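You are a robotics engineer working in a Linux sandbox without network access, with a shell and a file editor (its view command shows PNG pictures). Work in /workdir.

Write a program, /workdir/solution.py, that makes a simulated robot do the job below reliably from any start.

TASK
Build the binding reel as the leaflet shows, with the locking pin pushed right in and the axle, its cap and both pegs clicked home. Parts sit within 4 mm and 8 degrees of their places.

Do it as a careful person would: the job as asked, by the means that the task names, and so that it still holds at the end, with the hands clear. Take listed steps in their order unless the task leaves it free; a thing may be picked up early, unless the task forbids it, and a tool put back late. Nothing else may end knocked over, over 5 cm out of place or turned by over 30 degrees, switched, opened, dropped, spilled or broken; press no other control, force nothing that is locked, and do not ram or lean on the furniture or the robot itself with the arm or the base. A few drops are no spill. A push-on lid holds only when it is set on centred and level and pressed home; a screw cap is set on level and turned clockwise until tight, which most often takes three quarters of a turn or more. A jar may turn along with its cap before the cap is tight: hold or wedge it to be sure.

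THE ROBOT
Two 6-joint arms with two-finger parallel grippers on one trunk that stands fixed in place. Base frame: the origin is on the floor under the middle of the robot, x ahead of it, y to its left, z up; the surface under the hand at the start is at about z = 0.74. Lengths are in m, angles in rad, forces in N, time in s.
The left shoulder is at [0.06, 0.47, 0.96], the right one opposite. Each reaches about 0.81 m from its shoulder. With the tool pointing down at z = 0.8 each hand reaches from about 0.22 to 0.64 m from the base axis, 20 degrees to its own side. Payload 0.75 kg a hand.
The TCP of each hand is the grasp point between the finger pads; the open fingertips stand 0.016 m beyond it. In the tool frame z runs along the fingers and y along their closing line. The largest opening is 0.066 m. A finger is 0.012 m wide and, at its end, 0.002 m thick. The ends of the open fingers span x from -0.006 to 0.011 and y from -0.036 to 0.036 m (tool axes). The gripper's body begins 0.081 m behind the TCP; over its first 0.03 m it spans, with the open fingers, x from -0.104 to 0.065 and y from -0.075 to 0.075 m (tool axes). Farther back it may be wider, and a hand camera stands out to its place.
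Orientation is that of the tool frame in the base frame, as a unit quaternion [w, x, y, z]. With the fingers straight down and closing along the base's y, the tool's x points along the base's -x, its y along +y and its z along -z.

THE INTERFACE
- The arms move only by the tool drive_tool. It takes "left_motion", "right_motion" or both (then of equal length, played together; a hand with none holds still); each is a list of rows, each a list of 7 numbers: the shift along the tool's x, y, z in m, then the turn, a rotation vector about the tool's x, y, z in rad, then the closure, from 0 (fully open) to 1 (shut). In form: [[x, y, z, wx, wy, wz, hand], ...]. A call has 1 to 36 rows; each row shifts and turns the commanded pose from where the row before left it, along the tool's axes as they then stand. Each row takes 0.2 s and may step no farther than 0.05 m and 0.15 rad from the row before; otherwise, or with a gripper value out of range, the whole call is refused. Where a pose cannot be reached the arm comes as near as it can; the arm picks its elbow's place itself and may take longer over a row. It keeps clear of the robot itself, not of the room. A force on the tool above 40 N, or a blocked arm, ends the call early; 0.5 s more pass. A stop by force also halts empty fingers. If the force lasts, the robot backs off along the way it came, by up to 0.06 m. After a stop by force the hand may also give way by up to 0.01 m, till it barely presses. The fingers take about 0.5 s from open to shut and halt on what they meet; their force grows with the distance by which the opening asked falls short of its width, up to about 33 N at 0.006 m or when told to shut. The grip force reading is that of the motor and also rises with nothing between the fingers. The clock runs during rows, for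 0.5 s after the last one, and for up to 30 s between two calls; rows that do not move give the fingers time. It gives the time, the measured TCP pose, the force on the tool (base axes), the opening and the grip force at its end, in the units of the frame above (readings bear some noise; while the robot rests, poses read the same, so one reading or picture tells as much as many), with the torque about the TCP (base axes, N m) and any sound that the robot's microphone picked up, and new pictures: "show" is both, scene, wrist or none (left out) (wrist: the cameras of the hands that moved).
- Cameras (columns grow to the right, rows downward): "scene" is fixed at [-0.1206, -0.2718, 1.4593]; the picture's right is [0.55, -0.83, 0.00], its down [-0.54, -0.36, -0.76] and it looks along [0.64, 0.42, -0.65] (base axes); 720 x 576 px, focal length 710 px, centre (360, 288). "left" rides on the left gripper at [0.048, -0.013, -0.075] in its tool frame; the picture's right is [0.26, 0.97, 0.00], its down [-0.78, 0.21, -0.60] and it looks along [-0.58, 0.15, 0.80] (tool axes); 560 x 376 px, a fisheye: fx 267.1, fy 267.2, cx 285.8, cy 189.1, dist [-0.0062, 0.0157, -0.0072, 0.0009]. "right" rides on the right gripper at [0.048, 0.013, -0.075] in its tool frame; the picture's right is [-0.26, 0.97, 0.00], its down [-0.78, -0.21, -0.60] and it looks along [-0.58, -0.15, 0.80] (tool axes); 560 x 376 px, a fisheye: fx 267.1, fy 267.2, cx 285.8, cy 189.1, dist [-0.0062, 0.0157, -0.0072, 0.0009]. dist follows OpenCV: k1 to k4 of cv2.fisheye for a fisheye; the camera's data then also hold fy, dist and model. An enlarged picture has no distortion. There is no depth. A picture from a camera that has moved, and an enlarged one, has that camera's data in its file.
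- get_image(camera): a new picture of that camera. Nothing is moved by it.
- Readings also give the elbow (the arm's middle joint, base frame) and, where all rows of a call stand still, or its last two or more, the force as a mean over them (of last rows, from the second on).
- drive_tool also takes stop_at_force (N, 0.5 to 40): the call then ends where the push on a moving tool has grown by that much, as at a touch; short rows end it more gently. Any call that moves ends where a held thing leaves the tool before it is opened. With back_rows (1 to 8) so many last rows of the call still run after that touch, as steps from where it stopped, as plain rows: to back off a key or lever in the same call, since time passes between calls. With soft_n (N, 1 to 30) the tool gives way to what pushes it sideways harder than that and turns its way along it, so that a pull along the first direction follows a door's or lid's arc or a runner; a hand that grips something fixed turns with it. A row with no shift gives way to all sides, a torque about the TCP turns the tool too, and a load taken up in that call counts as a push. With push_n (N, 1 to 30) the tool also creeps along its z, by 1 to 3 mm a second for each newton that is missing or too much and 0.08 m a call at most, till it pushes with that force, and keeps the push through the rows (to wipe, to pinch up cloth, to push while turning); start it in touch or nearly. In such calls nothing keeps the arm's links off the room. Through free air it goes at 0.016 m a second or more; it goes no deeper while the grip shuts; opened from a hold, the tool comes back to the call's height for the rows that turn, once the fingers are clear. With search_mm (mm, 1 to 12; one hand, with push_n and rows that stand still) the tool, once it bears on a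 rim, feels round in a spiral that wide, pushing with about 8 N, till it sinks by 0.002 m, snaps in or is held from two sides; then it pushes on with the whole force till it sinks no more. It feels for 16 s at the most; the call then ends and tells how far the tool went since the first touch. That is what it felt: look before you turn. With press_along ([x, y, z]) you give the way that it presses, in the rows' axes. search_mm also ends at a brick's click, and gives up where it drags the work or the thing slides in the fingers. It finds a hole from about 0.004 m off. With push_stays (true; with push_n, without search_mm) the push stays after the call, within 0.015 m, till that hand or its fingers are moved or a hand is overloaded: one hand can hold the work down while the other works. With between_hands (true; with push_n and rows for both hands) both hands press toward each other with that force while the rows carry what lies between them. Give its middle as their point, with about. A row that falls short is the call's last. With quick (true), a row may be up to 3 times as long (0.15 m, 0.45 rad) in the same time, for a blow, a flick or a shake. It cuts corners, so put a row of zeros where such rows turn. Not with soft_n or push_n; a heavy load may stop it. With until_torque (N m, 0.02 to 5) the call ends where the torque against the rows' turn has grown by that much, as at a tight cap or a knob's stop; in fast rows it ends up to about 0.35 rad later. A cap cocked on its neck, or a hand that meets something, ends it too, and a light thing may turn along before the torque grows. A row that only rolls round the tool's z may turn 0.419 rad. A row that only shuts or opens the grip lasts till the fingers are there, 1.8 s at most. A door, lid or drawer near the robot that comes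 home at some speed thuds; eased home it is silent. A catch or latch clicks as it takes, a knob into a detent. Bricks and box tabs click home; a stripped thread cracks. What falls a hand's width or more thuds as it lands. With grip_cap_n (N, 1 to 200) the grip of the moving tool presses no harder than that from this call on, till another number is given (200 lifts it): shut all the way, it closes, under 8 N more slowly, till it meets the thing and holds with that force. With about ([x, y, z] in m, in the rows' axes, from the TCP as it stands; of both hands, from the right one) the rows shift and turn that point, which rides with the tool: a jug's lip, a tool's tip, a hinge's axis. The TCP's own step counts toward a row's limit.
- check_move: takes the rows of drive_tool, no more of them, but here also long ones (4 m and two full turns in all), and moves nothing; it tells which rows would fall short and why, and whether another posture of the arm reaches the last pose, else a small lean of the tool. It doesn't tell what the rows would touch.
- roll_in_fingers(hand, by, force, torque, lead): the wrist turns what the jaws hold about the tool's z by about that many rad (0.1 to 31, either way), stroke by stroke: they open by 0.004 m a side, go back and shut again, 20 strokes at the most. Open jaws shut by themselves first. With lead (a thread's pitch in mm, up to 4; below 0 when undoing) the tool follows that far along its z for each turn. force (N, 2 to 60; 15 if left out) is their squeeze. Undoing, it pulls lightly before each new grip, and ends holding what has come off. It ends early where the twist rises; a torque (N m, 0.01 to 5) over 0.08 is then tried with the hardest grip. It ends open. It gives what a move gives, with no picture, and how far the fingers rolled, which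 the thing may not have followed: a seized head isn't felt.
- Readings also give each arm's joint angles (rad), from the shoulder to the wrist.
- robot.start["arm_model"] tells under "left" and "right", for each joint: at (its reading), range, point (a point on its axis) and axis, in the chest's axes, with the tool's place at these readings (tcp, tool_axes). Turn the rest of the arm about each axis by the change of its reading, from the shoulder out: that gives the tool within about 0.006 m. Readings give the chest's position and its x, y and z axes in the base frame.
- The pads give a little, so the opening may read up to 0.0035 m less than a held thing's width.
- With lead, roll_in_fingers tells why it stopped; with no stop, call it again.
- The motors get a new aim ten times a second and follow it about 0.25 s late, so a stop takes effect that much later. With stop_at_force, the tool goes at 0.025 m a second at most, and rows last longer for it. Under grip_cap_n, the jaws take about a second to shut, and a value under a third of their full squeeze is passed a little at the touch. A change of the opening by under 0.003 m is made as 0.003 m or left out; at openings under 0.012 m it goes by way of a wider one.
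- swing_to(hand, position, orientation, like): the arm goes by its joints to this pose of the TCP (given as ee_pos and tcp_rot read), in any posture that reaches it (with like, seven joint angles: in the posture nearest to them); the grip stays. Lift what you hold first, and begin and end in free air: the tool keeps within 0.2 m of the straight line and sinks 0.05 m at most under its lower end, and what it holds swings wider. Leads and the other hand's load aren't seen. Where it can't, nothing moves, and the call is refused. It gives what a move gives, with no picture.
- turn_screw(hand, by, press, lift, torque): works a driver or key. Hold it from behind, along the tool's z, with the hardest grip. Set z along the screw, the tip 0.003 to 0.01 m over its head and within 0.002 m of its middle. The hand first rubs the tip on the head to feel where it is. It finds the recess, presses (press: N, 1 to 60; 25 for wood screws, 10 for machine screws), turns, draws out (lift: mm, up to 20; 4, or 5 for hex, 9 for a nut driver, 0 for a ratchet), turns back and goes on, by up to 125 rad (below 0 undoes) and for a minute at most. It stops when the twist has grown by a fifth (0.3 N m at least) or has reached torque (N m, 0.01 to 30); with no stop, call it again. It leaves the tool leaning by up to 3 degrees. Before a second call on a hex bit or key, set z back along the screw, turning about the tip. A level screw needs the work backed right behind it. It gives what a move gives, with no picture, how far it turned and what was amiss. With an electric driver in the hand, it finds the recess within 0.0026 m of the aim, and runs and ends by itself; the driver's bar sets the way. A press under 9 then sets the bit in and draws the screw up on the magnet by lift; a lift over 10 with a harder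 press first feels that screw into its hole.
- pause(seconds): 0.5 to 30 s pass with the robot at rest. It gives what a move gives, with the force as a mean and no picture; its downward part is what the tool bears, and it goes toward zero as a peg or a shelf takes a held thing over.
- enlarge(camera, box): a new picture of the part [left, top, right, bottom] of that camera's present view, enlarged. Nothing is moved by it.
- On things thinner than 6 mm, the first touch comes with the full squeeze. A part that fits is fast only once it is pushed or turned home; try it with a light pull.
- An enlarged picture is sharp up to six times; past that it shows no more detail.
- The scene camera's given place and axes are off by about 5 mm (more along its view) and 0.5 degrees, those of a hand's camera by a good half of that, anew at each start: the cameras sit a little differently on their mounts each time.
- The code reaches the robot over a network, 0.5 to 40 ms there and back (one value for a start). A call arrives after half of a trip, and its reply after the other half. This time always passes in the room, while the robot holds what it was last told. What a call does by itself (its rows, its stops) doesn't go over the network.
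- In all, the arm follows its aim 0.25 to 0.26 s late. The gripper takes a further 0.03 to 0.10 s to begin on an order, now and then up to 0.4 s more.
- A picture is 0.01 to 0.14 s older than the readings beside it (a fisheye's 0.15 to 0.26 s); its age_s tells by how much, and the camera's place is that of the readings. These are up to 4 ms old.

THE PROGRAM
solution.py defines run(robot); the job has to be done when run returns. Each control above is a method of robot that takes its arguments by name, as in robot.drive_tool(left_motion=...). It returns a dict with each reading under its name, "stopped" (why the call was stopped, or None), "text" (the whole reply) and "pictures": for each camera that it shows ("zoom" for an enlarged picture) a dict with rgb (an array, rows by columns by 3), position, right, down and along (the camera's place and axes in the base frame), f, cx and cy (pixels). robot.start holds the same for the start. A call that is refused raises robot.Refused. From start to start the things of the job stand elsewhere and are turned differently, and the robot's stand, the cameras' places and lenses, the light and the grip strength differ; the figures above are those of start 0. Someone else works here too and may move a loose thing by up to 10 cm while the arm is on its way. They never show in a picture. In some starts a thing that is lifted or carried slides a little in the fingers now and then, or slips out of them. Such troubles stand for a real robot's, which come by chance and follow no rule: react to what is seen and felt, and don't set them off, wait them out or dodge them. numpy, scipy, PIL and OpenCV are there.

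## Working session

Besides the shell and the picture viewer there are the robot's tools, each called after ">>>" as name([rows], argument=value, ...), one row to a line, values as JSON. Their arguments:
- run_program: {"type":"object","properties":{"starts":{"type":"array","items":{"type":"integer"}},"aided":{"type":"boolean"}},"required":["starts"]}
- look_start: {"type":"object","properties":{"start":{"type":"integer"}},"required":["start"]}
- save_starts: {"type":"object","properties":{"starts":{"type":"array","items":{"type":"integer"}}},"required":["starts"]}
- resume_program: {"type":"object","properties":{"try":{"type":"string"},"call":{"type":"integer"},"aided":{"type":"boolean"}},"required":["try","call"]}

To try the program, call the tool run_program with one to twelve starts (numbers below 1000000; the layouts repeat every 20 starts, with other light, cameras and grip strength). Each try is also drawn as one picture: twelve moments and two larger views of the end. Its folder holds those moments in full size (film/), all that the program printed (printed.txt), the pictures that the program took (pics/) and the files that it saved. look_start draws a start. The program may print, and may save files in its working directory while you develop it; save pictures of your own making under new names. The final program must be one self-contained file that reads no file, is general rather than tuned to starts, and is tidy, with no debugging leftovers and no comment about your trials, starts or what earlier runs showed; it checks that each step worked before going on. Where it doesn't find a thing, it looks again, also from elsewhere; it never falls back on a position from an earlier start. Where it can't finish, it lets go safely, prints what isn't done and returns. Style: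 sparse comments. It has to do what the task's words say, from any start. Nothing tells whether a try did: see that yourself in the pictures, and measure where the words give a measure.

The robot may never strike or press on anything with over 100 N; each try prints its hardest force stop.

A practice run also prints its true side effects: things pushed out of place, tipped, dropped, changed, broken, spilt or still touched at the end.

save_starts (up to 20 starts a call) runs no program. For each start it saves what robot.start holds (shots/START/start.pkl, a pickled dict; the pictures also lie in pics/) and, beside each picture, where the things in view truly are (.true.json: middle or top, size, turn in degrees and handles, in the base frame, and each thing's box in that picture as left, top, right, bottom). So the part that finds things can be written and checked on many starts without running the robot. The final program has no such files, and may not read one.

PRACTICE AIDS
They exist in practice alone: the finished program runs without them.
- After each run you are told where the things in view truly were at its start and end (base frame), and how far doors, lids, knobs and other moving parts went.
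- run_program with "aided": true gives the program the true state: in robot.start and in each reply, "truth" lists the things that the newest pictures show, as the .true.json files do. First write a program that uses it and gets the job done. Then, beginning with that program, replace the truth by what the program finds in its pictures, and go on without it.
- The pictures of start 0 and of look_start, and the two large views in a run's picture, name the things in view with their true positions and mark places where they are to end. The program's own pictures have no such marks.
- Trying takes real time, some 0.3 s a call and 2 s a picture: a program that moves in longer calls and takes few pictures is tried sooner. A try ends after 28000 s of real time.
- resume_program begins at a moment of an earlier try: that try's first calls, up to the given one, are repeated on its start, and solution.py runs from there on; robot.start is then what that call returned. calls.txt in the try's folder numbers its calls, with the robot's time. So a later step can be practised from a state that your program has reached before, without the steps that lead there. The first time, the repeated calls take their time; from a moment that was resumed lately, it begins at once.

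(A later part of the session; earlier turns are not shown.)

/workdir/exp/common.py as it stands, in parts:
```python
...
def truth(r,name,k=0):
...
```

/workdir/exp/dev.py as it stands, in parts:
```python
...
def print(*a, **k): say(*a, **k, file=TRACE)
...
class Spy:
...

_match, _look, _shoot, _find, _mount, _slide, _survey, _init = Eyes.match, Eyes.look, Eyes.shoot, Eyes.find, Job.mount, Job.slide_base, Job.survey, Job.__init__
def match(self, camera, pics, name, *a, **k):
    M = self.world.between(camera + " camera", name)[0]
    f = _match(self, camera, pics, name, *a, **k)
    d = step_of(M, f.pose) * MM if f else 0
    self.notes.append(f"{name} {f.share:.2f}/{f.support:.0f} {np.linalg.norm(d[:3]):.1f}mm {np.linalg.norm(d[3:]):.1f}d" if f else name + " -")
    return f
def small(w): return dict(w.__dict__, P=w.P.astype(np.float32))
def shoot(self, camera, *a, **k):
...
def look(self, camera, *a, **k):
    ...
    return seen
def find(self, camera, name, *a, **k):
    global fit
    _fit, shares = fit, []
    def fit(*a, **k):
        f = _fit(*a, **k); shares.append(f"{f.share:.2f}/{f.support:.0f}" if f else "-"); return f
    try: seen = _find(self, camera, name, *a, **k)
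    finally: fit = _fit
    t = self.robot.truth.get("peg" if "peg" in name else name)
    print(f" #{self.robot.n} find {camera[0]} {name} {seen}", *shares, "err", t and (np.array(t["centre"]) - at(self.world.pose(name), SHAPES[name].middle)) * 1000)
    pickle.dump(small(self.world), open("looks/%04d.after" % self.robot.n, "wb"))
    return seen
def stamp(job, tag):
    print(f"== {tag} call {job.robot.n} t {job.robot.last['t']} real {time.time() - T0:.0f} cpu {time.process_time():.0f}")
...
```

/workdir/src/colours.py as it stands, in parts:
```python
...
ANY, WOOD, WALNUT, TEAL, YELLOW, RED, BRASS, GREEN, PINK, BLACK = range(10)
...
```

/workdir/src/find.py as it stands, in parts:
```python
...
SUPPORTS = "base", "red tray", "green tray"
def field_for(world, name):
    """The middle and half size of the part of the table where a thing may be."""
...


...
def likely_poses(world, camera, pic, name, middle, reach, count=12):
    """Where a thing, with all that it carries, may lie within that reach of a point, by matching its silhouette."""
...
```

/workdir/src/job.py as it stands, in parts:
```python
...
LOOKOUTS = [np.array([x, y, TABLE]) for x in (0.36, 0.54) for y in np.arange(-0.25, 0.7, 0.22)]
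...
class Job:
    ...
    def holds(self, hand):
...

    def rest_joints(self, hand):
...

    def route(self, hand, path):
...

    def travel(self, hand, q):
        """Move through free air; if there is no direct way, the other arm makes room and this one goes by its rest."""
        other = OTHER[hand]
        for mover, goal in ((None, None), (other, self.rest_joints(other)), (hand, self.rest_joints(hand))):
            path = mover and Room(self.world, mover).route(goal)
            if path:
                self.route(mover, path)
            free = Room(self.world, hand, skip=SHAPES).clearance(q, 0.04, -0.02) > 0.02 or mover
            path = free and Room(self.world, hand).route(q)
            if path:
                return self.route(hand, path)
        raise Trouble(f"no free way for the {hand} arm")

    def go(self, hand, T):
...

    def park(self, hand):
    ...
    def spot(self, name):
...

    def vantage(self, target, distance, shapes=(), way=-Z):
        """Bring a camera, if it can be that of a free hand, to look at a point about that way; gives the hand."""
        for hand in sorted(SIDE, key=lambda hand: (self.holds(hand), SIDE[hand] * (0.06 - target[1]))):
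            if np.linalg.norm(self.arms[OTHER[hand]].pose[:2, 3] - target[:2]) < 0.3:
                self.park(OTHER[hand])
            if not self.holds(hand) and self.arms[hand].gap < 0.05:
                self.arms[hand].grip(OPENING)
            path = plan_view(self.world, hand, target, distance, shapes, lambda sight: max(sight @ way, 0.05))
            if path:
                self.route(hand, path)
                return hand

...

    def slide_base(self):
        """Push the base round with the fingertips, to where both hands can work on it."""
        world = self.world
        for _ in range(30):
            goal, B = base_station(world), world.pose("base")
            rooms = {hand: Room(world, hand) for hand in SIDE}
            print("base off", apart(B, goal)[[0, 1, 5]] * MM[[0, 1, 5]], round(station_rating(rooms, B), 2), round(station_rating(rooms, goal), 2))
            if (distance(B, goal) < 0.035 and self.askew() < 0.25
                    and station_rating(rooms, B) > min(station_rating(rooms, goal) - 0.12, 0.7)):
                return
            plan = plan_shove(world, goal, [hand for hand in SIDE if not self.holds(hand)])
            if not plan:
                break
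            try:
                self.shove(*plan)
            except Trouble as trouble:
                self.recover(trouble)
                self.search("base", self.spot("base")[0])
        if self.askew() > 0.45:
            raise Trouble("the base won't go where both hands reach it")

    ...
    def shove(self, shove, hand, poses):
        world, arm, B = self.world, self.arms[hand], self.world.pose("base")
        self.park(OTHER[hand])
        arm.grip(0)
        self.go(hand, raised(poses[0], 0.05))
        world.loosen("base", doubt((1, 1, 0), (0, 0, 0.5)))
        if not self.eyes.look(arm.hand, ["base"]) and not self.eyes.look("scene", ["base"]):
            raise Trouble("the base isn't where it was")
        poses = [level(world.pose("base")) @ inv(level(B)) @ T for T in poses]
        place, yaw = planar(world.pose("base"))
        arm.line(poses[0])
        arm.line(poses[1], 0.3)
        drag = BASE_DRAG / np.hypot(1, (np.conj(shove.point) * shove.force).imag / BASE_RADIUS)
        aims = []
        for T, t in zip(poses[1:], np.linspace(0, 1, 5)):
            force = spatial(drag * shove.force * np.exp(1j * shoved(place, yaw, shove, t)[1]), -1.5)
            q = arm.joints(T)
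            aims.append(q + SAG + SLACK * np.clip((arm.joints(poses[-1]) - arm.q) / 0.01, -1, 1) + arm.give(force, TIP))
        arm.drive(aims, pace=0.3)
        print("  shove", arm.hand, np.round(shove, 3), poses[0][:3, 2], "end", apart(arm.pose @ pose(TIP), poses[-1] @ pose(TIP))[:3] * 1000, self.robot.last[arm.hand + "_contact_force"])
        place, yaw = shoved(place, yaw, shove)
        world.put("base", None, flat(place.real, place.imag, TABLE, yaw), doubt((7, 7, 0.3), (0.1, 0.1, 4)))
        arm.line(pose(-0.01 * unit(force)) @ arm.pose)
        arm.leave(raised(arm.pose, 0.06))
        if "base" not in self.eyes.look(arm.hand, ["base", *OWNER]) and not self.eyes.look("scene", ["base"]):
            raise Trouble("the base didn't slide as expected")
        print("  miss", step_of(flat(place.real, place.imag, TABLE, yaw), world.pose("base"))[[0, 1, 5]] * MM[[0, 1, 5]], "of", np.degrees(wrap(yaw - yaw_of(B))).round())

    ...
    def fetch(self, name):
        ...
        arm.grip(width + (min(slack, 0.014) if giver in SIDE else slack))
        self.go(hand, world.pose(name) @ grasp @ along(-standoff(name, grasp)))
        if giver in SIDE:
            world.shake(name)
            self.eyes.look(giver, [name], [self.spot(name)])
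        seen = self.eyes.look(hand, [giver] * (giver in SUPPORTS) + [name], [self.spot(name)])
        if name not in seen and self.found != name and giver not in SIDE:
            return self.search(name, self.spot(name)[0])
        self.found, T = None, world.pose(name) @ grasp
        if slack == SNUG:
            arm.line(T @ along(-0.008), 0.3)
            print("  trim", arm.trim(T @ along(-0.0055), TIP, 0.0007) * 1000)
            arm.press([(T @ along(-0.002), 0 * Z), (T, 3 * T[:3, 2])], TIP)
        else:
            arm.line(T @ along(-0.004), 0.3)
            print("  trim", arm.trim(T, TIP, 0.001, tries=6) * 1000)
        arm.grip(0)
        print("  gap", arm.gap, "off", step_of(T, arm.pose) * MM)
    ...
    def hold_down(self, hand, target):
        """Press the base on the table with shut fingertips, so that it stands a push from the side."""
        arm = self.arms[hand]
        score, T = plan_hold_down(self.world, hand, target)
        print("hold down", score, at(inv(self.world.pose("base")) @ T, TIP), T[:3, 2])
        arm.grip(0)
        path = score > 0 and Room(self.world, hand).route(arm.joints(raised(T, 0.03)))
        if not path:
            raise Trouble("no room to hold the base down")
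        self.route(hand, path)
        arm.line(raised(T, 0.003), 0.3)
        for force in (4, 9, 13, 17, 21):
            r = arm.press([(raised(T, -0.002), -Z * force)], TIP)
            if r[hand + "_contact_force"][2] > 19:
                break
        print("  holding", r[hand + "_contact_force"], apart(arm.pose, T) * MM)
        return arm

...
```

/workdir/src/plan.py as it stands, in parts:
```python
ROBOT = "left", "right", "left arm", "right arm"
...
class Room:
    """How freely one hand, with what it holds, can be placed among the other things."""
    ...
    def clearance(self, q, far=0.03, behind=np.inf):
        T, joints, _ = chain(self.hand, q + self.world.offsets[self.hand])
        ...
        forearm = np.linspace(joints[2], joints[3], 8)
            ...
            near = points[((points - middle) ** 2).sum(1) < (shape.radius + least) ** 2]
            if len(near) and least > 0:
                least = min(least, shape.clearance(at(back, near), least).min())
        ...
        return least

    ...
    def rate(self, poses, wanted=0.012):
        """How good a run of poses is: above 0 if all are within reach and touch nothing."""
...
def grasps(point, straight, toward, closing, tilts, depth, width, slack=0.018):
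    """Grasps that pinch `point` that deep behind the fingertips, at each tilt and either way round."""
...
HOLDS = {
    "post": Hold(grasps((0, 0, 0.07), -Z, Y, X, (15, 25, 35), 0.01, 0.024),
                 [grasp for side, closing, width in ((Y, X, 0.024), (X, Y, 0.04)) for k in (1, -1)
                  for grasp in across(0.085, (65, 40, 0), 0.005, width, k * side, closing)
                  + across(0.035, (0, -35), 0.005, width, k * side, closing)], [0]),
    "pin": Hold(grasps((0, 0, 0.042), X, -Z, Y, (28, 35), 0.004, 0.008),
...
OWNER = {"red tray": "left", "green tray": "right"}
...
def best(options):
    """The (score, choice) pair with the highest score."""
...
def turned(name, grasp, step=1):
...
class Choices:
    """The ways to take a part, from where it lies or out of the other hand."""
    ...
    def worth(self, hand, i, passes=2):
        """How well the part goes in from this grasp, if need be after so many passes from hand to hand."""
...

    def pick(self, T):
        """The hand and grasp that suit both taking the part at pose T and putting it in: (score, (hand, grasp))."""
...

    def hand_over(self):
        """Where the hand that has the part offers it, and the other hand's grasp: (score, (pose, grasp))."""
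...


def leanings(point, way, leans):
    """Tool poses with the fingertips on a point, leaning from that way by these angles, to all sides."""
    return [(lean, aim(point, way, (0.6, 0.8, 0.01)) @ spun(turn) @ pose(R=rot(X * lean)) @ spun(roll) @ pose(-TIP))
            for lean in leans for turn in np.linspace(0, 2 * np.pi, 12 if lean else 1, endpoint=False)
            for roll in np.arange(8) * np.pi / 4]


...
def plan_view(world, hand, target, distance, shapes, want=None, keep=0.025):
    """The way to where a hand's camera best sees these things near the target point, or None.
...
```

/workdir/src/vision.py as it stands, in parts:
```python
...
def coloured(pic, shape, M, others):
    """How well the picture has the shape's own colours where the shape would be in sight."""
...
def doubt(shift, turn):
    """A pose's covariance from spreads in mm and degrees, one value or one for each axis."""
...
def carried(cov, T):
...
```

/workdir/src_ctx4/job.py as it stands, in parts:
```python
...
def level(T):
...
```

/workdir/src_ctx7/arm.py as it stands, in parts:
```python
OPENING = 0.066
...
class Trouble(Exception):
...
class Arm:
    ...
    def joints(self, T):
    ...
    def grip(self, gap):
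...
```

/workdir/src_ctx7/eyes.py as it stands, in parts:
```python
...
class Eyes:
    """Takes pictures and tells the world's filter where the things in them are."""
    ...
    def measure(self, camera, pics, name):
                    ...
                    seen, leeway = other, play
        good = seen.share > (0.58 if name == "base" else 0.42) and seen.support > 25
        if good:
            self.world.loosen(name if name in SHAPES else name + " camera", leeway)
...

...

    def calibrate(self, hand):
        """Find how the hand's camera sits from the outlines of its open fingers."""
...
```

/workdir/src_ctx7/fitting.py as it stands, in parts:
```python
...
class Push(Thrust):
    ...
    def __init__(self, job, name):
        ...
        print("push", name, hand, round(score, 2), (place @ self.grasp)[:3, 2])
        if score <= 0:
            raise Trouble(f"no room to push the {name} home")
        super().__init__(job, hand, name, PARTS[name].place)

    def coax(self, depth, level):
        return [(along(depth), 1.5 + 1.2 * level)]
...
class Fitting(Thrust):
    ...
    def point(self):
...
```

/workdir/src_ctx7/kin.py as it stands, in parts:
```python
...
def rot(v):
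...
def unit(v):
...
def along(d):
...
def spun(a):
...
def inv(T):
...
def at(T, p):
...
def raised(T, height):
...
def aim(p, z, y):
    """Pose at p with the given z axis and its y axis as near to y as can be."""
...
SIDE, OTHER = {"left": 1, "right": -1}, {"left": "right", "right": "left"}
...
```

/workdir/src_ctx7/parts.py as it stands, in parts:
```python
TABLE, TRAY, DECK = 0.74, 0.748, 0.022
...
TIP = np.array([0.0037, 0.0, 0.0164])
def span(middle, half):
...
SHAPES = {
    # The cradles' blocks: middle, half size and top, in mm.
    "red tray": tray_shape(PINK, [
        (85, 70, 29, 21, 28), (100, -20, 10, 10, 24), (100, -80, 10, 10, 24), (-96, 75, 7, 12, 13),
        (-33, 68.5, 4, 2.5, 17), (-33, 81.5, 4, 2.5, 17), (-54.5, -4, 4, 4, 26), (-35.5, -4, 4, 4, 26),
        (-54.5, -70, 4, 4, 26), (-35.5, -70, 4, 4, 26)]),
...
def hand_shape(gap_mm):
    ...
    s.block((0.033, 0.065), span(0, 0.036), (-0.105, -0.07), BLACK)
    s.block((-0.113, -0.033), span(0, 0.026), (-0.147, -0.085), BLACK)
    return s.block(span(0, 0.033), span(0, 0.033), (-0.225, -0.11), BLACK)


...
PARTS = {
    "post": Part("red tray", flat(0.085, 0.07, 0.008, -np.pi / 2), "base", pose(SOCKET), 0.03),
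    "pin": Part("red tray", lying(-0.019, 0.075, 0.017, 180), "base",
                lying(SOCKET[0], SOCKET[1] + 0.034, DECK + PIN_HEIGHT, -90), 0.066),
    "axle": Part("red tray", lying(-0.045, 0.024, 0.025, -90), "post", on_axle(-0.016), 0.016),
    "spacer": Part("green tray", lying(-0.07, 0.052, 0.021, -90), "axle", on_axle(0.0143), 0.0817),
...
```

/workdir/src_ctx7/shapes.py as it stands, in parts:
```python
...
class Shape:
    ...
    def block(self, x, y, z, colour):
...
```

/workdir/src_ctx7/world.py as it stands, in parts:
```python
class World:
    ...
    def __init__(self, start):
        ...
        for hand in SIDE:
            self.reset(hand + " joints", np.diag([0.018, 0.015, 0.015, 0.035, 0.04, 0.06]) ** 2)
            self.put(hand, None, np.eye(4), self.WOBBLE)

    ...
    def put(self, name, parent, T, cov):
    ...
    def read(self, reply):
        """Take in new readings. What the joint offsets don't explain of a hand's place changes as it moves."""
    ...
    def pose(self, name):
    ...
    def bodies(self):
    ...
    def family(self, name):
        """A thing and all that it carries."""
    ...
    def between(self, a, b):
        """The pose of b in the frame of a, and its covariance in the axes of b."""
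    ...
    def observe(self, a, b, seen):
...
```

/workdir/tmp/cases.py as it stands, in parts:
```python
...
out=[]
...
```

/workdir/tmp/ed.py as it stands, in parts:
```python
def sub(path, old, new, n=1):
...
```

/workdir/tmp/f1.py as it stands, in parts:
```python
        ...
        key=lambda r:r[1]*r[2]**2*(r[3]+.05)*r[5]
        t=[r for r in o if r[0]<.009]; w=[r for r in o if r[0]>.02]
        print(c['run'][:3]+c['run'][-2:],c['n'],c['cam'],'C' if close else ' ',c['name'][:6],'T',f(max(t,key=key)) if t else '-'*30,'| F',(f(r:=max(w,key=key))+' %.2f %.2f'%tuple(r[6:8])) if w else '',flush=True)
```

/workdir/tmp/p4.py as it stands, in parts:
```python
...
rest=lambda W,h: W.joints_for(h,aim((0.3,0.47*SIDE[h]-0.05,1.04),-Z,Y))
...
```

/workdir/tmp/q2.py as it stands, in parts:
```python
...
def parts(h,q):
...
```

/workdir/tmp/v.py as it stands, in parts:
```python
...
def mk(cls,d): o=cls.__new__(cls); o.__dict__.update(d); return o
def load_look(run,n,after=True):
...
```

View /workdir/tmp/a.png

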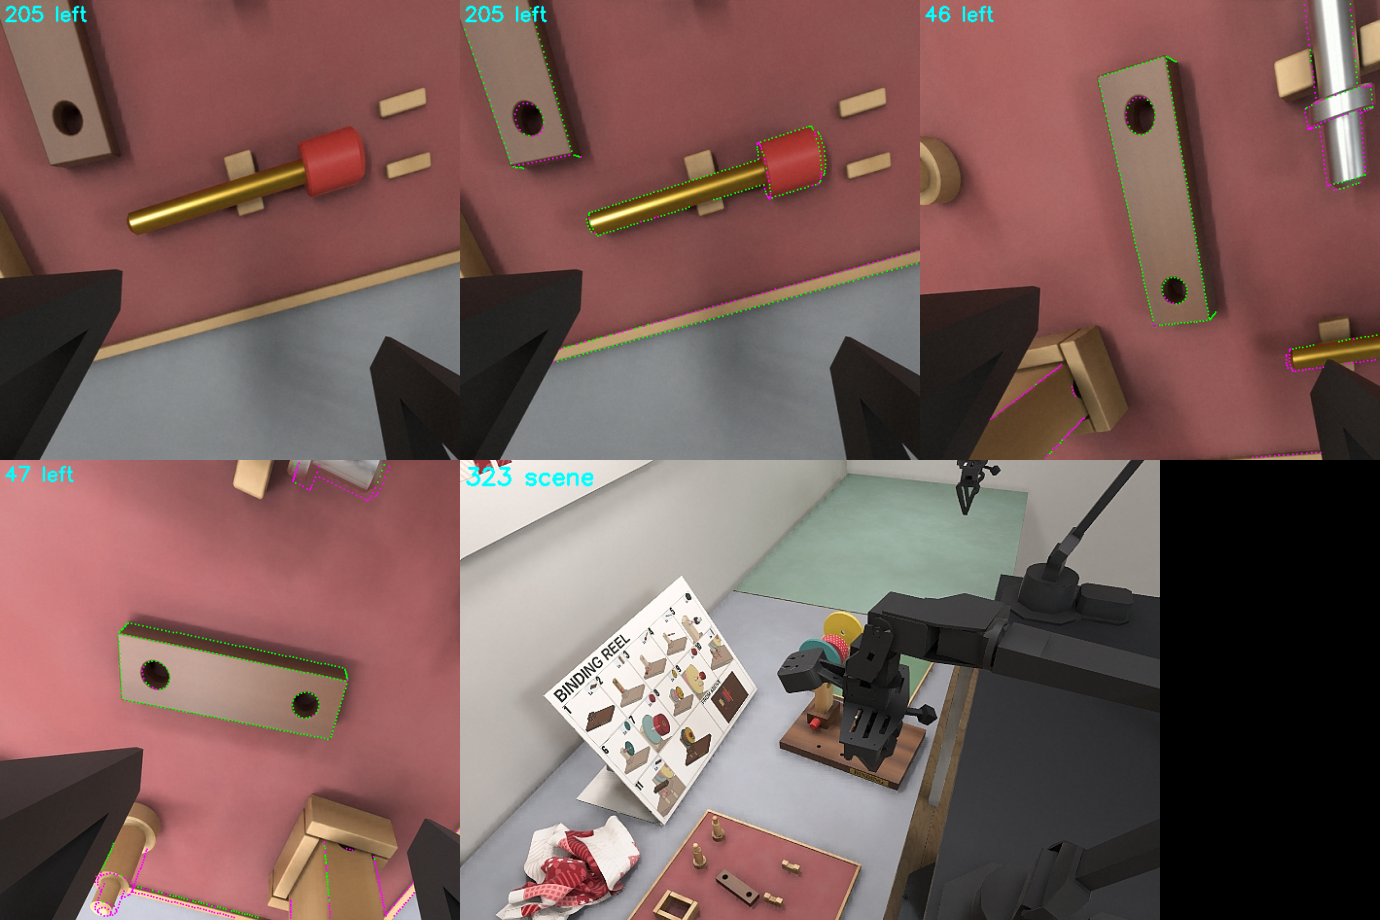

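```bash
cd /workdir; sed -i 's/r\[0\]<.009/r[0]<.014/' tmp/f1.py; cat > tmp/f2.py <<'EOF'
exec(open('/workdir/tmp/v.py').read().split("if __na"+"me__")[0])
import re
from collections import defaultdict
def one(a):
    run,n,names,ctx=a
    cam,W,pics=load_look(run,n,True); E=mk(Eyes,dict(world=W)); out=[]
    for name in names:
        if name in SIDE: continue
        f=E.match(cam,pics,name)
        if f and f.support>25: out.append((name,'held' if W.parent[name] in SIDE else 'home' if name in PARTS and W.parent[name]==PARTS[name].host else 'loose',cam[0]=='s',f.share,f.firm,f.support,run[-2:],n))
    return out
jobs=[]
for run in sys.argv[1:]:
    for line in open(f'/workdir/runs/{run}/trace.txt'):
        m=re.match(r' #(\d+) \w: (.+)',line)
        if m: jobs.append((run,int(m[1]),list(dict.fromkeys(re.match(r'[a-z ]+',p.strip())[0].strip() for p in m[2].split(';'))),0))
from multiprocessing import Pool
with Pool(2) as P: R=sum(P.map(one,jobs),[])
pickle.dump(R,open('/workdir/tmp/f2.pkl','wb'))
D=defaultdict(list)
for r in R: D[r[:2]].append(r)
for k,v in sorted(D.items()):
    a=np.array([r[3:5] for r in v]); print(k,len(v),'share',np.percentile(a[:,0],[0,10,50]),'firm',np.percentile(a[:,1],[0,10,25,50]),[(r[6],r[7],round(r[3],2),round(r[4],2)) for r in sorted(v,key=lambda r:r[4])[:2]])
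EOF
time python3 tmp/f2.py 040_start{42,56,58,57,49} 038_start{20,25} | sed 's/np.float64//g'
```

```text
('axle', 'held') 44 share [0.51 0.62 0.74] firm [0.16 0.4  0.47 0.55] [('20', 280, (0.51), (0.16)), ('25', 326, (0.6), (0.18))]
('axle', 'home') 236 share [0.4  0.65 0.8 ] firm [0.   0.05 0.46 0.62] [('57', 390, (0.79), (0.0)), ('58', 355, (0.82), (0.0))]
('axle', 'loose') 7 share [0.59 0.62 0.76] firm [0.36 0.38 0.43 0.48] [('25', 309, (0.59), (0.36)), ('56', 266, (0.64), (0.39))]
('bar', 'held') 29 share [0.81 0.82 0.89] firm [0.41 0.56 0.68 0.79] [('20', 868, (0.92), (0.41)), ('58', 708, (0.89), (0.47))]
('bar', 'home') 9 share [0.86 0.88 0.93] firm [0.46 0.7  0.8  0.84] [('25', 911, (0.86), (0.46)), ('56', 789, (0.92), (0.76))]
('bar', 'loose') 8 share [0.57 0.7  0.87] firm [0.03 0.06 0.1  0.8 ] [('57', 781, (0.57), (0.03)), ('57', 752, (0.76), (0.08))]
('base', 'loose') 392 share [0.66 0.84 0.92] firm [0.   0.69 0.77 0.85] [('58', 638, (0.94), (0.0)), ('58', 648, (0.91), (0.0))]
('cap', 'held') 44 share [0.42 0.44 0.64] firm [0.29 0.31 0.36 0.5 ] [('58', 523, (0.44), (0.29)), ('57', 591, (0.44), (0.29))]
('cap', 'home') 9 share [0.53 0.55 0.63] firm [0.32 0.35 0.41 0.45] [('49', 625, (0.53), (0.32)), ('49', 622, (0.55), (0.35))]
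('cap', 'loose') 7 share [0.72 0.76 0.81] firm [0.56 0.68 0.76 0.77] [('49', 567, (0.72), (0.56)), ('56', 548, (0.82), (0.76))]
('crank disc', 'held') 52 share [0.53 0.6  0.73] firm [0.28 0.43 0.49 0.64] [('58', 459, (0.71), (0.28)), ('56', 518, (0.53), (0.32))]
('crank disc', 'home') 12 share [0.53 0.55 0.69] firm [0.08 0.31 0.5  0.55] [('58', 488, (0.55), (0.08)), ('20', 625, (0.53), (0.3))]
('crank disc', 'loose') 7 share [0.72 0.73 0.75] firm [0.63 0.66 0.7  0.74] [('20', 584, (0.72), (0.63)), ('58', 437, (0.75), (0.68))]
('first peg', 'held') 42 share [0.61 0.69 0.78] firm [0.34 0.45 0.51 0.64] [('25', 749, (0.79), (0.34)), ('56', 626, (0.7), (0.41))]
('first peg', 'home') 10 share [0.7  0.74 0.8 ] firm [0.36 0.4  0.46 0.66] [('49', 687, (0.74), (0.36)), ('58', 611, (0.77), (0.41))]
('first peg', 'loose') 7 share [0.75 0.77 0.83] firm [0.43 0.52 0.58 0.61] [('56', 610, (0.8), (0.43)), ('25', 733, (0.75), (0.57))]
('green tray', 'loose') 58 share [0.47 0.54 0.68] firm [0.   0.12 0.38 0.5 ] [('25', 167, (0.7), (0.0)), ('20', 82, (0.94), (0.01))]
('pin', 'held') 38 share [0.61 0.71 0.8 ] firm [0.15 0.47 0.6  0.66] [('57', 171, (0.61), (0.15)), ('57', 145, (0.72), (0.4))]
('pin', 'home') 29 share [0.7  0.78 0.86] firm [0.06 0.47 0.58 0.75] [('42', 209, (0.86), (0.06)), ('49', 221, (0.8), (0.28))]
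('pin', 'loose') 7 share [0.79 0.82 0.88] firm [0.68 0.69 0.73 0.76] [('56', 193, (0.84), (0.68)), ('25', 226, (0.79), (0.69))]
('plain disc', 'held') 44 share [0.46 0.47 0.55] firm [0.05 0.06 0.08 0.15] [('58', 366, (0.47), (0.05)), ('57', 386, (0.46), (0.05))]
('plain disc', 'home') 14 share [0.48 0.52 0.75] firm [0.05 0.1  0.15 0.3 ] [('57', 420, (0.48), (0.05)), ('42', 413, (0.58), (0.09))]
('plain disc', 'loose') 7 share [0.53 0.55 0.64] firm [0.34 0.35 0.4  0.52] [('58', 336, (0.53), (0.34)), ('57', 372, (0.56), (0.36))]
('post', 'held') 50 share [0.7  0.75 0.81] firm [0.   0.56 0.62 0.69] [('56', 132, (0.84), (0.0)), ('56', 155, (0.9), (0.0))]
('post', 'home') 255 share [0.37 0.66 0.84] firm [0.   0.19 0.54 0.71] [('42', 354, (0.67), (0.0)), ('20', 385, (0.57), (0.0))]
('post', 'loose') 7 share [0.83 0.87 0.91] firm [0.77 0.81 0.85 0.88] [('20', 144, (0.83), (0.77)), ('49', 121, (0.91), (0.84))]
('red tray', 'loose') 68 share [0.46 0.61 0.79] firm [0.   0.22 0.44 0.59] [('25', 84, (0.87), (0.0)), ('56', 32, (0.83), (0.0))]
('roll', 'held') 47 share [0.56 0.61 0.68] firm [0.23 0.29 0.37 0.44] [('49', 481, (0.59), (0.23)), ('49', 457, (0.65), (0.25))]
('roll', 'home') 14 share [0.63 0.65 0.72] firm [0.28 0.34 0.42 0.51] [('49', 491, (0.64), (0.28)), ('58', 429, (0.63), (0.32))]
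('roll', 'loose') 7 share [0.63 0.64 0.66] firm [0.36 0.37 0.39 0.43] [('42', 422, (0.64), (0.36)), ('58', 387, (0.63), (0.38))]
('second peg', 'held') 38 share [0.63 0.68 0.81] firm [0.21 0.49 0.59 0.69] [('57', 714, (0.63), (0.21)), ('57', 698, (0.67), (0.22))]
('second peg', 'home') 13 share [0.55 0.66 0.85] firm [0.12 0.48 0.59 0.68] [('49', 737, (0.55), (0.12)), ('25', 858, (0.64), (0.47))]
('second peg', 'loose') 7 share [0.73 0.81 0.9 ] firm [0.5  0.58 0.73 0.85] [('25', 811, (0.73), (0.5)), ('20', 790, (0.86), (0.63))]
('spacer', 'held') 45 share [0.64 0.72 0.77] firm [0.59 0.65 0.68 0.72] [('58', 284, (0.64), (0.59)), ('58', 295, (0.73), (0.61))]
('spacer', 'home') 16 share [0.6  0.64 0.77] firm [0.16 0.47 0.6  0.74] [('20', 463, (0.6), (0.16)), ('49', 370, (0.65), (0.46))]
('spacer', 'loose') 7 share [0.76 0.77 0.78] firm [0.59 0.62 0.65 0.7 ] [('56', 340, (0.76), (0.59)), ('57', 294, (0.77), (0.64))]
real	3m4.629s
user	5m36.373s
sys	0m23.238s
```

```bash
cd /workdir; cat > tmp/e.py <<'EOF'
exec(open('tmp/ed.py').read())
between('src/eyes.py', '    def find(', '    def calibrate(', '''    def sightings(self, camera, name, middle, reach, spots=()):
        """Fits, the likeliest first, for a thing that lies loose within that reach of a point."""
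        world, pics, options = self.world, self.shoot(camera, spots), []
        view, shape = inv(world.pose(camera + " camera")), SHAPES[name]
        others = {other: (shape, view @ T) for other, (shape, T) in world.bodies().items()}
        load = {member: inv(others[name][1]) @ others.pop(member)[1] for member in world.family(name)[::-1]}
        for score, T in likely_poses(world, camera, pics[0], name, middle, reach):
            around = [*others.values(), *[(SHAPES[member], view @ T @ load[member]) for member in load if member != name]]
            leeway = doubt((8, 8, 10), 3) if name in SUPPORTS else carried(doubt(4, 7), pose(shape.middle))
            seen = fit(pics, shape, view @ T, leeway, around)
            if seen and seen.share > 0.5 and seen.support > 20 and score > 0.5:
                merit = seen.share / 2 if name in SUPPORTS else (seen.firm + 0.05) * coloured(pics[-1], shape, seen.pose, around)
                options.append((score * seen.share ** 2 * merit, seen))
        return [seen for rating, seen in sorted(options, key=lambda pair: -pair[0]) if rating > 0.05]

    def suppose(self, name, T):
        """Take it that a loose thing is near that pose."""
        if name in SUPPORTS:
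            self.world.put(name, None, level(T), doubt((30, 30, 0.3), (0.1, 0.1, 10)))
        else:
            self.world.put(name, None, T, carried(doubt((30, 30, 4), 10), pose(SHAPES[name].middle, T[:3, :3].T)))

    def confirm(self, camera, name, middle, radius):
        """Find a loose thing from close by; tells whether it is there beyond doubt."""
        reach = np.full(2, 0.025 + 0.3 * radius)
        for seen in self.sightings(camera, name, middle[:2], reach, [(middle, radius + 0.015)])[:1]:
            if seen.share > 0.6 if name in SUPPORTS else seen.firm > (0.55 if name == "bar" else 0.3):
                T = self.world.pose(camera + " camera") @ seen.pose
                self.suppose(name, T)
                self.world.observe(camera + " camera", name, seen)
                return True
        return False

''')
sub('src/eyes.py', '''        good = seen.share > (0.58 if name == "base" else 0.42) and seen.support > 25
''', '''        loose = name in PARTS and self.world.parent[name] not in (*SIDE, PARTS[name].host)
        good = seen.share > (0.58 if name == "base" else 0.42) and seen.support > 25 and seen.firm >= 0.25 * loose - 0.01
''')
between('src/job.py', '    def travel(', '    def go(', '''    def travel(self, hand, q, alone=False):
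        """Move through free air; if there is no direct way, the other arm makes room and this one goes by its rest."""
        for mover in (None, hand) if alone else (None, OTHER[hand], hand):
            path = mover and Room(self.world, mover).route(self.rest_joints(mover))
            if path:
                self.route(mover, path)
            free = Room(self.world, hand, skip=SHAPES).clearance(q, 0.04, -0.02) > 0.02 or mover or alone
            path = free and Room(self.world, hand).route(q)
            if path:
                return self.route(hand, path)
        raise Trouble(f"no free way for the {hand} arm")

''')
between('src/job.py', '    def vantage(', '    def slide_base(', '''    def vantage(self, target, distance, shapes=(), way=-Z, hands=SIDE):
        """Bring a camera, if it can be that of a free hand, to look at a point about that way; gives the hand."""
        for hand in sorted(hands, key=lambda hand: (self.holds(hand), SIDE[hand] * (0.06 - target[1]))):
            if np.linalg.norm(self.arms[OTHER[hand]].pose[:2, 3] - target[:2]) < 0.3:
                self.park(OTHER[hand])
            if not self.holds(hand) and self.arms[hand].gap < 0.05:
                self.arms[hand].grip(OPENING)
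            path = plan_view(self.world, hand, target, distance, shapes, lambda sight: max(sight @ way, 0.05) ** 2)
            if path:
                self.route(hand, path)
                return hand

    def make_sure(self, name):
        """Find a thing once more from close by."""
        for way in (-Z, unit(X - Z)):
            middle, radius = self.spot(name)
            hand = self.vantage(middle, 0.32 if name in SUPPORTS else 0.17, [name], way)
            if hand:
                self.eyes.look(hand, [other for other in SUPPORTS if other != name and self.world.pose(other)[2, 3] > 0])
                if self.eyes.confirm(hand, name, middle, radius):
                    return True
        return False

    def search(self, name, near):
        """Look for a thing with the scene camera, then with the hands' cameras, first near a point and then all over."""
        print("SEARCH", name, near)
        for hand in SIDE:
            self.park(hand)
        world, near, old, tried = self.world, np.r_[near[:2], TABLE], self.world.pose(name), []
        targets = [near] + sorted(LOOKOUTS, key=lambda target: np.linalg.norm(target - near))
        views = [(near, unit(way)) for way in (Y - Z, -Y - Z, X - Z)]
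        for view in [None, (near, -Z), *[(target, -Z) for target in targets[1:3]], *views, *[(t, -Z) for t in targets[3:]]]:
            camera = self.vantage(view[0], 0.3, way=view[1]) if view else "scene"
            sightings = self.eyes.sightings(camera, name, *field_for(world, name)) if camera else []
            for T in [world.pose(camera + " camera") @ seen.pose for seen in sightings[:1 if view is None else 2]]:
                if all(np.linalg.norm(at(T, SHAPES[name].middle) - other) > 0.02 for other in tried):
                    tried.append(at(T, SHAPES[name].middle))
                    self.eyes.suppose(name, T)
                    if self.make_sure(name):
                        self.found = name
                        return
                    world.put(name, None, old, doubt(1, 1))
        raise Trouble(f"the {name} is nowhere to be seen")

    def survey(self):
        """Find the trays, the base and the bar. Seeing them from several sides also measures the arms' errors."""
        for hand in SIDE:
            self.arms[hand].grip(OPENING)
            self.eyes.calibrate(hand)
        for name, y in (("green tray", -0.1), ("red tray", 0.5), ("base", 0.2)):
            self.search(name, (0.45, y))
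        self.eyes.look("scene", SUPPORTS)
        for hand in ("right", "left"):
            if self.vantage(self.spot("base")[0], 0.32, ["base"], unit(-SIDE[hand] * Y - 0.7 * Z), [hand]):
                self.eyes.look(hand, SUPPORTS)
        self.search("bar", self.spot("red tray")[0])
        self.park("left")
        self.eyes.look("scene", SUPPORTS)

''')
sub('src/world.py', '[0.018, 0.015, 0.015, 0.035, 0.04, 0.06]', '[0.022, 0.02, 0.022, 0.045, 0.04, 0.06]')
# hold-down
sub('src/job.py', '''        arm.grip(0)
        path = score > 0 and Room(self.world, hand).route(arm.joints(raised(T, 0.03)))
        if not path:
            raise Trouble("no room to hold the base down")
        self.route(hand, path)
''', '''        if score <= 0:
            raise Trouble("no room to hold the base down")
        arm.grip(0)
        self.travel(hand, arm.joints(raised(T, 0.03)), alone=True)
''')
sub('src/job.py', '''        print("hold down", score, at(''', '''        if T is not None: print("hold down", score, at(''')
sub('src/plan.py', '''    """Tool poses with the fingertips on a point, leaning from that way by these angles, to all sides."""
    return [(lean, aim(point, way, (0.6, 0.8, 0.01)) @ spun(turn) @ pose(R=rot(X * lean)) @ spun(roll) @ pose(-TIP))
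            for lean in leans for turn in np.linspace(0, 2 * np.pi, 12 if lean else 1, endpoint=False)
            for roll in np.arange(8) * np.pi / 4]
''', '''    """Tool poses with the fingertips' foremost edge on a point, leaning from that way by these angles, to all sides."""
    poses = [(lean, aim(point, way, (0.6, 0.8, 0.01)) @ spun(turn) @ pose(R=rot(X * lean)) @ spun(roll))
             for lean in leans for turn in np.linspace(0, 2 * np.pi, 12 if lean else 1, endpoint=False)
             for roll in np.arange(8) * np.pi / 4]
    return [(lean, T @ pose(-TIP - 0.0045 * X * np.clip(4 * T[:3, 0] @ unit(way), -1, 1))) for lean, T in poses]
''')
sub('src/parts.py', 's.block((-0.113, -0.033), span(0, 0.026), (-0.147, -0.085), BLACK)', 's.block((-0.121, -0.033), span(0, 0.028), (-0.152, -0.085), BLACK)')
sub('src/plan.py', 'if len(near) and least > 0:', 'if len(near) and least > -0.002:')
between('src/plan.py', '    def pick(', '    def hand_over(', '''    def access(self, hand, grasps, T):
        """The best of these grasps, all equally wide, for taking the part at pose T: (score, grasp)."""
        width, slack, options = grasps[0].width, grasps[0].slack, [(-1, None)]
        shut, wide = (Room(self.world, hand, gap, skip=(self.name, *ROBOT)) for gap in (width, width + slack))
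        for grasp in grasps:
            G = raised(T @ grasp.pose, 0.0015)
            if G[2, 2] < -0.35 and shut.rate([G], 0.004) > -0.03:
                score = min(wide.rate([G, G @ along(-0.04)], 0.008), shut.rate([G, raised(G, 0.05)], 0.004))
                options.append((score * (2 - G[2, 2]) / 3, grasp))
        return best(options)

    def pick(self, T):
        """The hand and grasp that suit both taking the part at pose T and putting it in: (score, (hand, grasp))."""
        options = [(0, None)]
        for i, grasp in enumerate(self.grasps):
            if i == len(HOLDS[self.name].grasps) and best(options)[0] > 0.1:
                break
            for hand in SIDE:
                score, taken = self.access(hand, turned(self.name, grasp), T)
                score *= 1.3 if hand == OWNER[PARTS[self.name].tray] else 1
                if score > best(options)[0]:
                    options.append((score * self.worth(hand, i), (hand, taken)))
        return best(options)

''')
sub('src/job.py', '''        self.found, T = None, world.pose(name) @ grasp
''', '''        if giver not in SIDE and Choices(world, name).access(hand, [choice[1]], world.pose(name))[0] < -0.02:
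            print("  replan")
            return
        self.found, T = None, world.pose(name) @ grasp
''')
# dev
between('exp/dev.py', 'def find(self', 'def stamp(', '''def find(self, camera, name, *a, **k):
    seen = _find(self, camera, name, *a, **k)
    t = self.robot.truth.get("peg" if "peg" in name else name); V = self.world.pose(camera + " camera")
    print(f" #{self.robot.n} find {camera[0]} {name} {bool(seen)}", *[f"{f.share:.2f}/{f.firm:.2f}/{f.support:.0f} {(at(V @ f.pose, SHAPES[name].middle) * 1000).round()}" for f in seen[:3]], "true", t and t["centre"], t and t.get("tilt"))
    return seen
_confirm = Eyes.confirm
def confirm(self, *a):
    ok = _confirm(self, *a)
    pickle.dump(small(self.world), open("looks/%04d.after" % self.robot.n, "wb"))
    return ok
Eyes.confirm = confirm
''')
sub('exp/dev.py', 'Eyes.find', 'Eyes.sightings', 2)
sub('exp/dev.py', 'f"{name} {f.share:.2f}/{f.support:.0f} ', 'f"{name} {f.share:.2f}/{f.firm:.2f}/{f.support:.0f} ')
EOF
python3 tmp/e.py; cat tmp/p4.py; cat tmp/p1.py | head -30; ./build.sh exp/dev.py
```

```text
# nominal plans, with hold-down for the grip and for the push
exec(open('/workdir/tmp/p1.py').read().split("if __na"+"me__=='__main__':\n  for s in map")[0])
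rest=lambda W,h: W.joints_for(h,aim((0.3,0.47*SIDE[h]-0.05,1.04),-Z,Y))
for s in map(int,sys.argv[1:]):
    W=world_of(s)
    if W is None: print(s,'no tray'); continue
    W.local['base']=base_station(W); print(s,W.local['base'][:2,3],np.degrees(yaw_of(W.local['base'])).round(),end=' '); t=time.time()
    for n,p in PARTS.items():
        for h in SIDE: W.q[h]=rest(W,h)
        sc,ch=Choices(W,n).pick(W.pose(n))
        if not ch: print(n,'NONE',end=' '); W.put(n,'base',p.place,doubt(1,1)); continue
        h,G=ch; s2,place=plan_place(W,h,n,G)
        print(f'{n[:3]}{h[0].upper()}{sc/max(s2,.01):.1f}/{s2:.1f}',end='')
        W.put(n,'base',p.place,doubt(1,1)); seat=W.pose(n)
        ps,(ph,PG)=plan_push(W,n,seat); print(f' p{ph[0]}{ps:.1f}',end='')
        if n in('axle','cap'):
            for hh,T,gap in ((h,W.pose('base')@place@G.pose,G.width),(ph,seat@PG,0)):
                for k in SIDE: W.q[k]=rest(W,k)
                W.q[hh]=W.joints_for(hh,T); W.gap[hh]=gap; t1=time.time()
                print(' HD%.1f'%plan_hold_down(W,OTHER[hh],seat[:3,3])[0],end=''); W.gap[hh]=.066
        print(end=' | ')
    print('%.0fs'%(time.time()-t),flush=True)
exec(open('/workdir/tmp/layouts.py').read().split("if __na"+"me__")[0])
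def world_of(s):
    start=pickle.load(open(f'/workdir/shots/{s}/start.pkl','rb')); W=World(start); Eyes(type('R',(),dict(start=start)),W); t=truths(s)
    if 'red parts tray' not in t: t['red parts tray']=[dict(centre=(np.array(t['reel post'][0]['centre'])-rot(Z*np.radians(t['reel post'][0]['yaw']+96))@[.085,.07,0]),yaw=t['reel post'][0]['yaw']+6)] if 'reel post' in t else None
    if t['red parts tray'] is None: return None
    def fl(n,tray=False):
        u=t[n][0]; yaw=np.radians(u['yaw'])
        return flat(*u['centre'][:2],TABLE,wrap(2*(yaw+np.pi/2))/2 if tray else yaw)
    c=doubt(1,1); W.put('base',None,fl('reel base'),c)
    for n in ('red','green'):
        if n+' parts tray' not in t: return None
        W.put(n+' tray',None,fl(n+' parts tray',True),c)
    for n,p in PARTS.items():
        W.put(n,p.tray,p.cradle if p.cradle is not None else inv(W.pose(p.tray))@fl('guide bar')@along(.008) if 'guide bar' in t else flat(.026,0,.008,0),c)
    return W
def goal_of(W):
    G=W.pose('green tray'); x=G[0,3]-.035
    y=.112
    while SHAPES['green tray'].clearance(at(inv(G)@flat(x,y,TABLE,np.pi),SHAPES['base'].skin)).min()<.022: y+=.003
    return flat(x,y,TABLE,np.pi)
if __name__=='__main__':
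  for s in map(int,sys.argv[1:]):
    W=world_of(s)
    if W is None: print(s,'no tray'); continue
    t=time.time(); W.local['base']=base_station(W); print(s,W.local['base'][:2,3],np.degrees(yaw_of(W.local['base'])).round(),end=' ')
    for n,p in PARTS.items():
        sc,ch=Choices(W,n).pick(W.pose(n))
        if not ch: print(n,'NONE',end=' '); W.put(n,'base',p.place,doubt(1,1)); continue
        h,G=ch; s2,place=plan_place(W,h,n,G)
        A=W.pose(n)@G.pose; B=W.pose('base')@place@G.pose
```

```bash
cd /workdir; ls; wc -l src/*.py exp/*.py; cat build.sh; ls runs | tail -30
```

```text
__pycache__
build.sh
exp
pics
runs
shots
solution.py
src
src_ctx4
src_ctx6
src_ctx7
start0
tmp
   143 src/arm.py
    18 src/colours.py
   103 src/eyes.py
   117 src/find.py
   209 src/fitting.py
   382 src/job.py
   145 src/kin.py
   135 src/parts.py
   324 src/plan.py
   133 src/shapes.py
   131 src/slide.py
   208 src/vision.py
   122 src/world.py
    37 exp/bore.py
    38 exp/common.py
   124 exp/dev.py
    32 exp/e1.py
    16 exp/e2.py
    36 exp/e3.py
    14 exp/e4.py
    28 exp/e5.py
    21 exp/e6.py
    35 exp/e7.py
    12 exp/e8.py
    12 exp/e9.py
    25 exp/f1.py
    14 exp/f2.py
    24 exp/f3.py
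    20 exp/g1.py
    25 exp/g2.py
    32 exp/g3.py
    20 exp/g4.py
    16 exp/g5.py
    10 exp/g6.py
    21 exp/h1.py
    38 exp/inject.py
     2 exp/pool_all.py
  2822 total
#!/bin/bash
# usage: build.sh [extra dev files...]
cd /workdir
f=""; for m in kin shapes colours vision parts world arm eyes find plan slide fitting job; do [ -f src/$m.py ] && f="$f src/$m.py"; done
cat $f "$@" > solution.py && python3 -m py_compile solution.py
037_start27
037_start32
038_start20
038_start21
038_start23
038_start25
038_start28
038_start30
038_start31
038_start32
038_start33
038_start34
038_start36
038_start39
039_start20
039_start21
039_start22
039_start23
040_start41
040_start42
040_start44
040_start46
040_start47
040_start49
040_start50
040_start52
040_start55
040_start56
040_start57
040_start58
```

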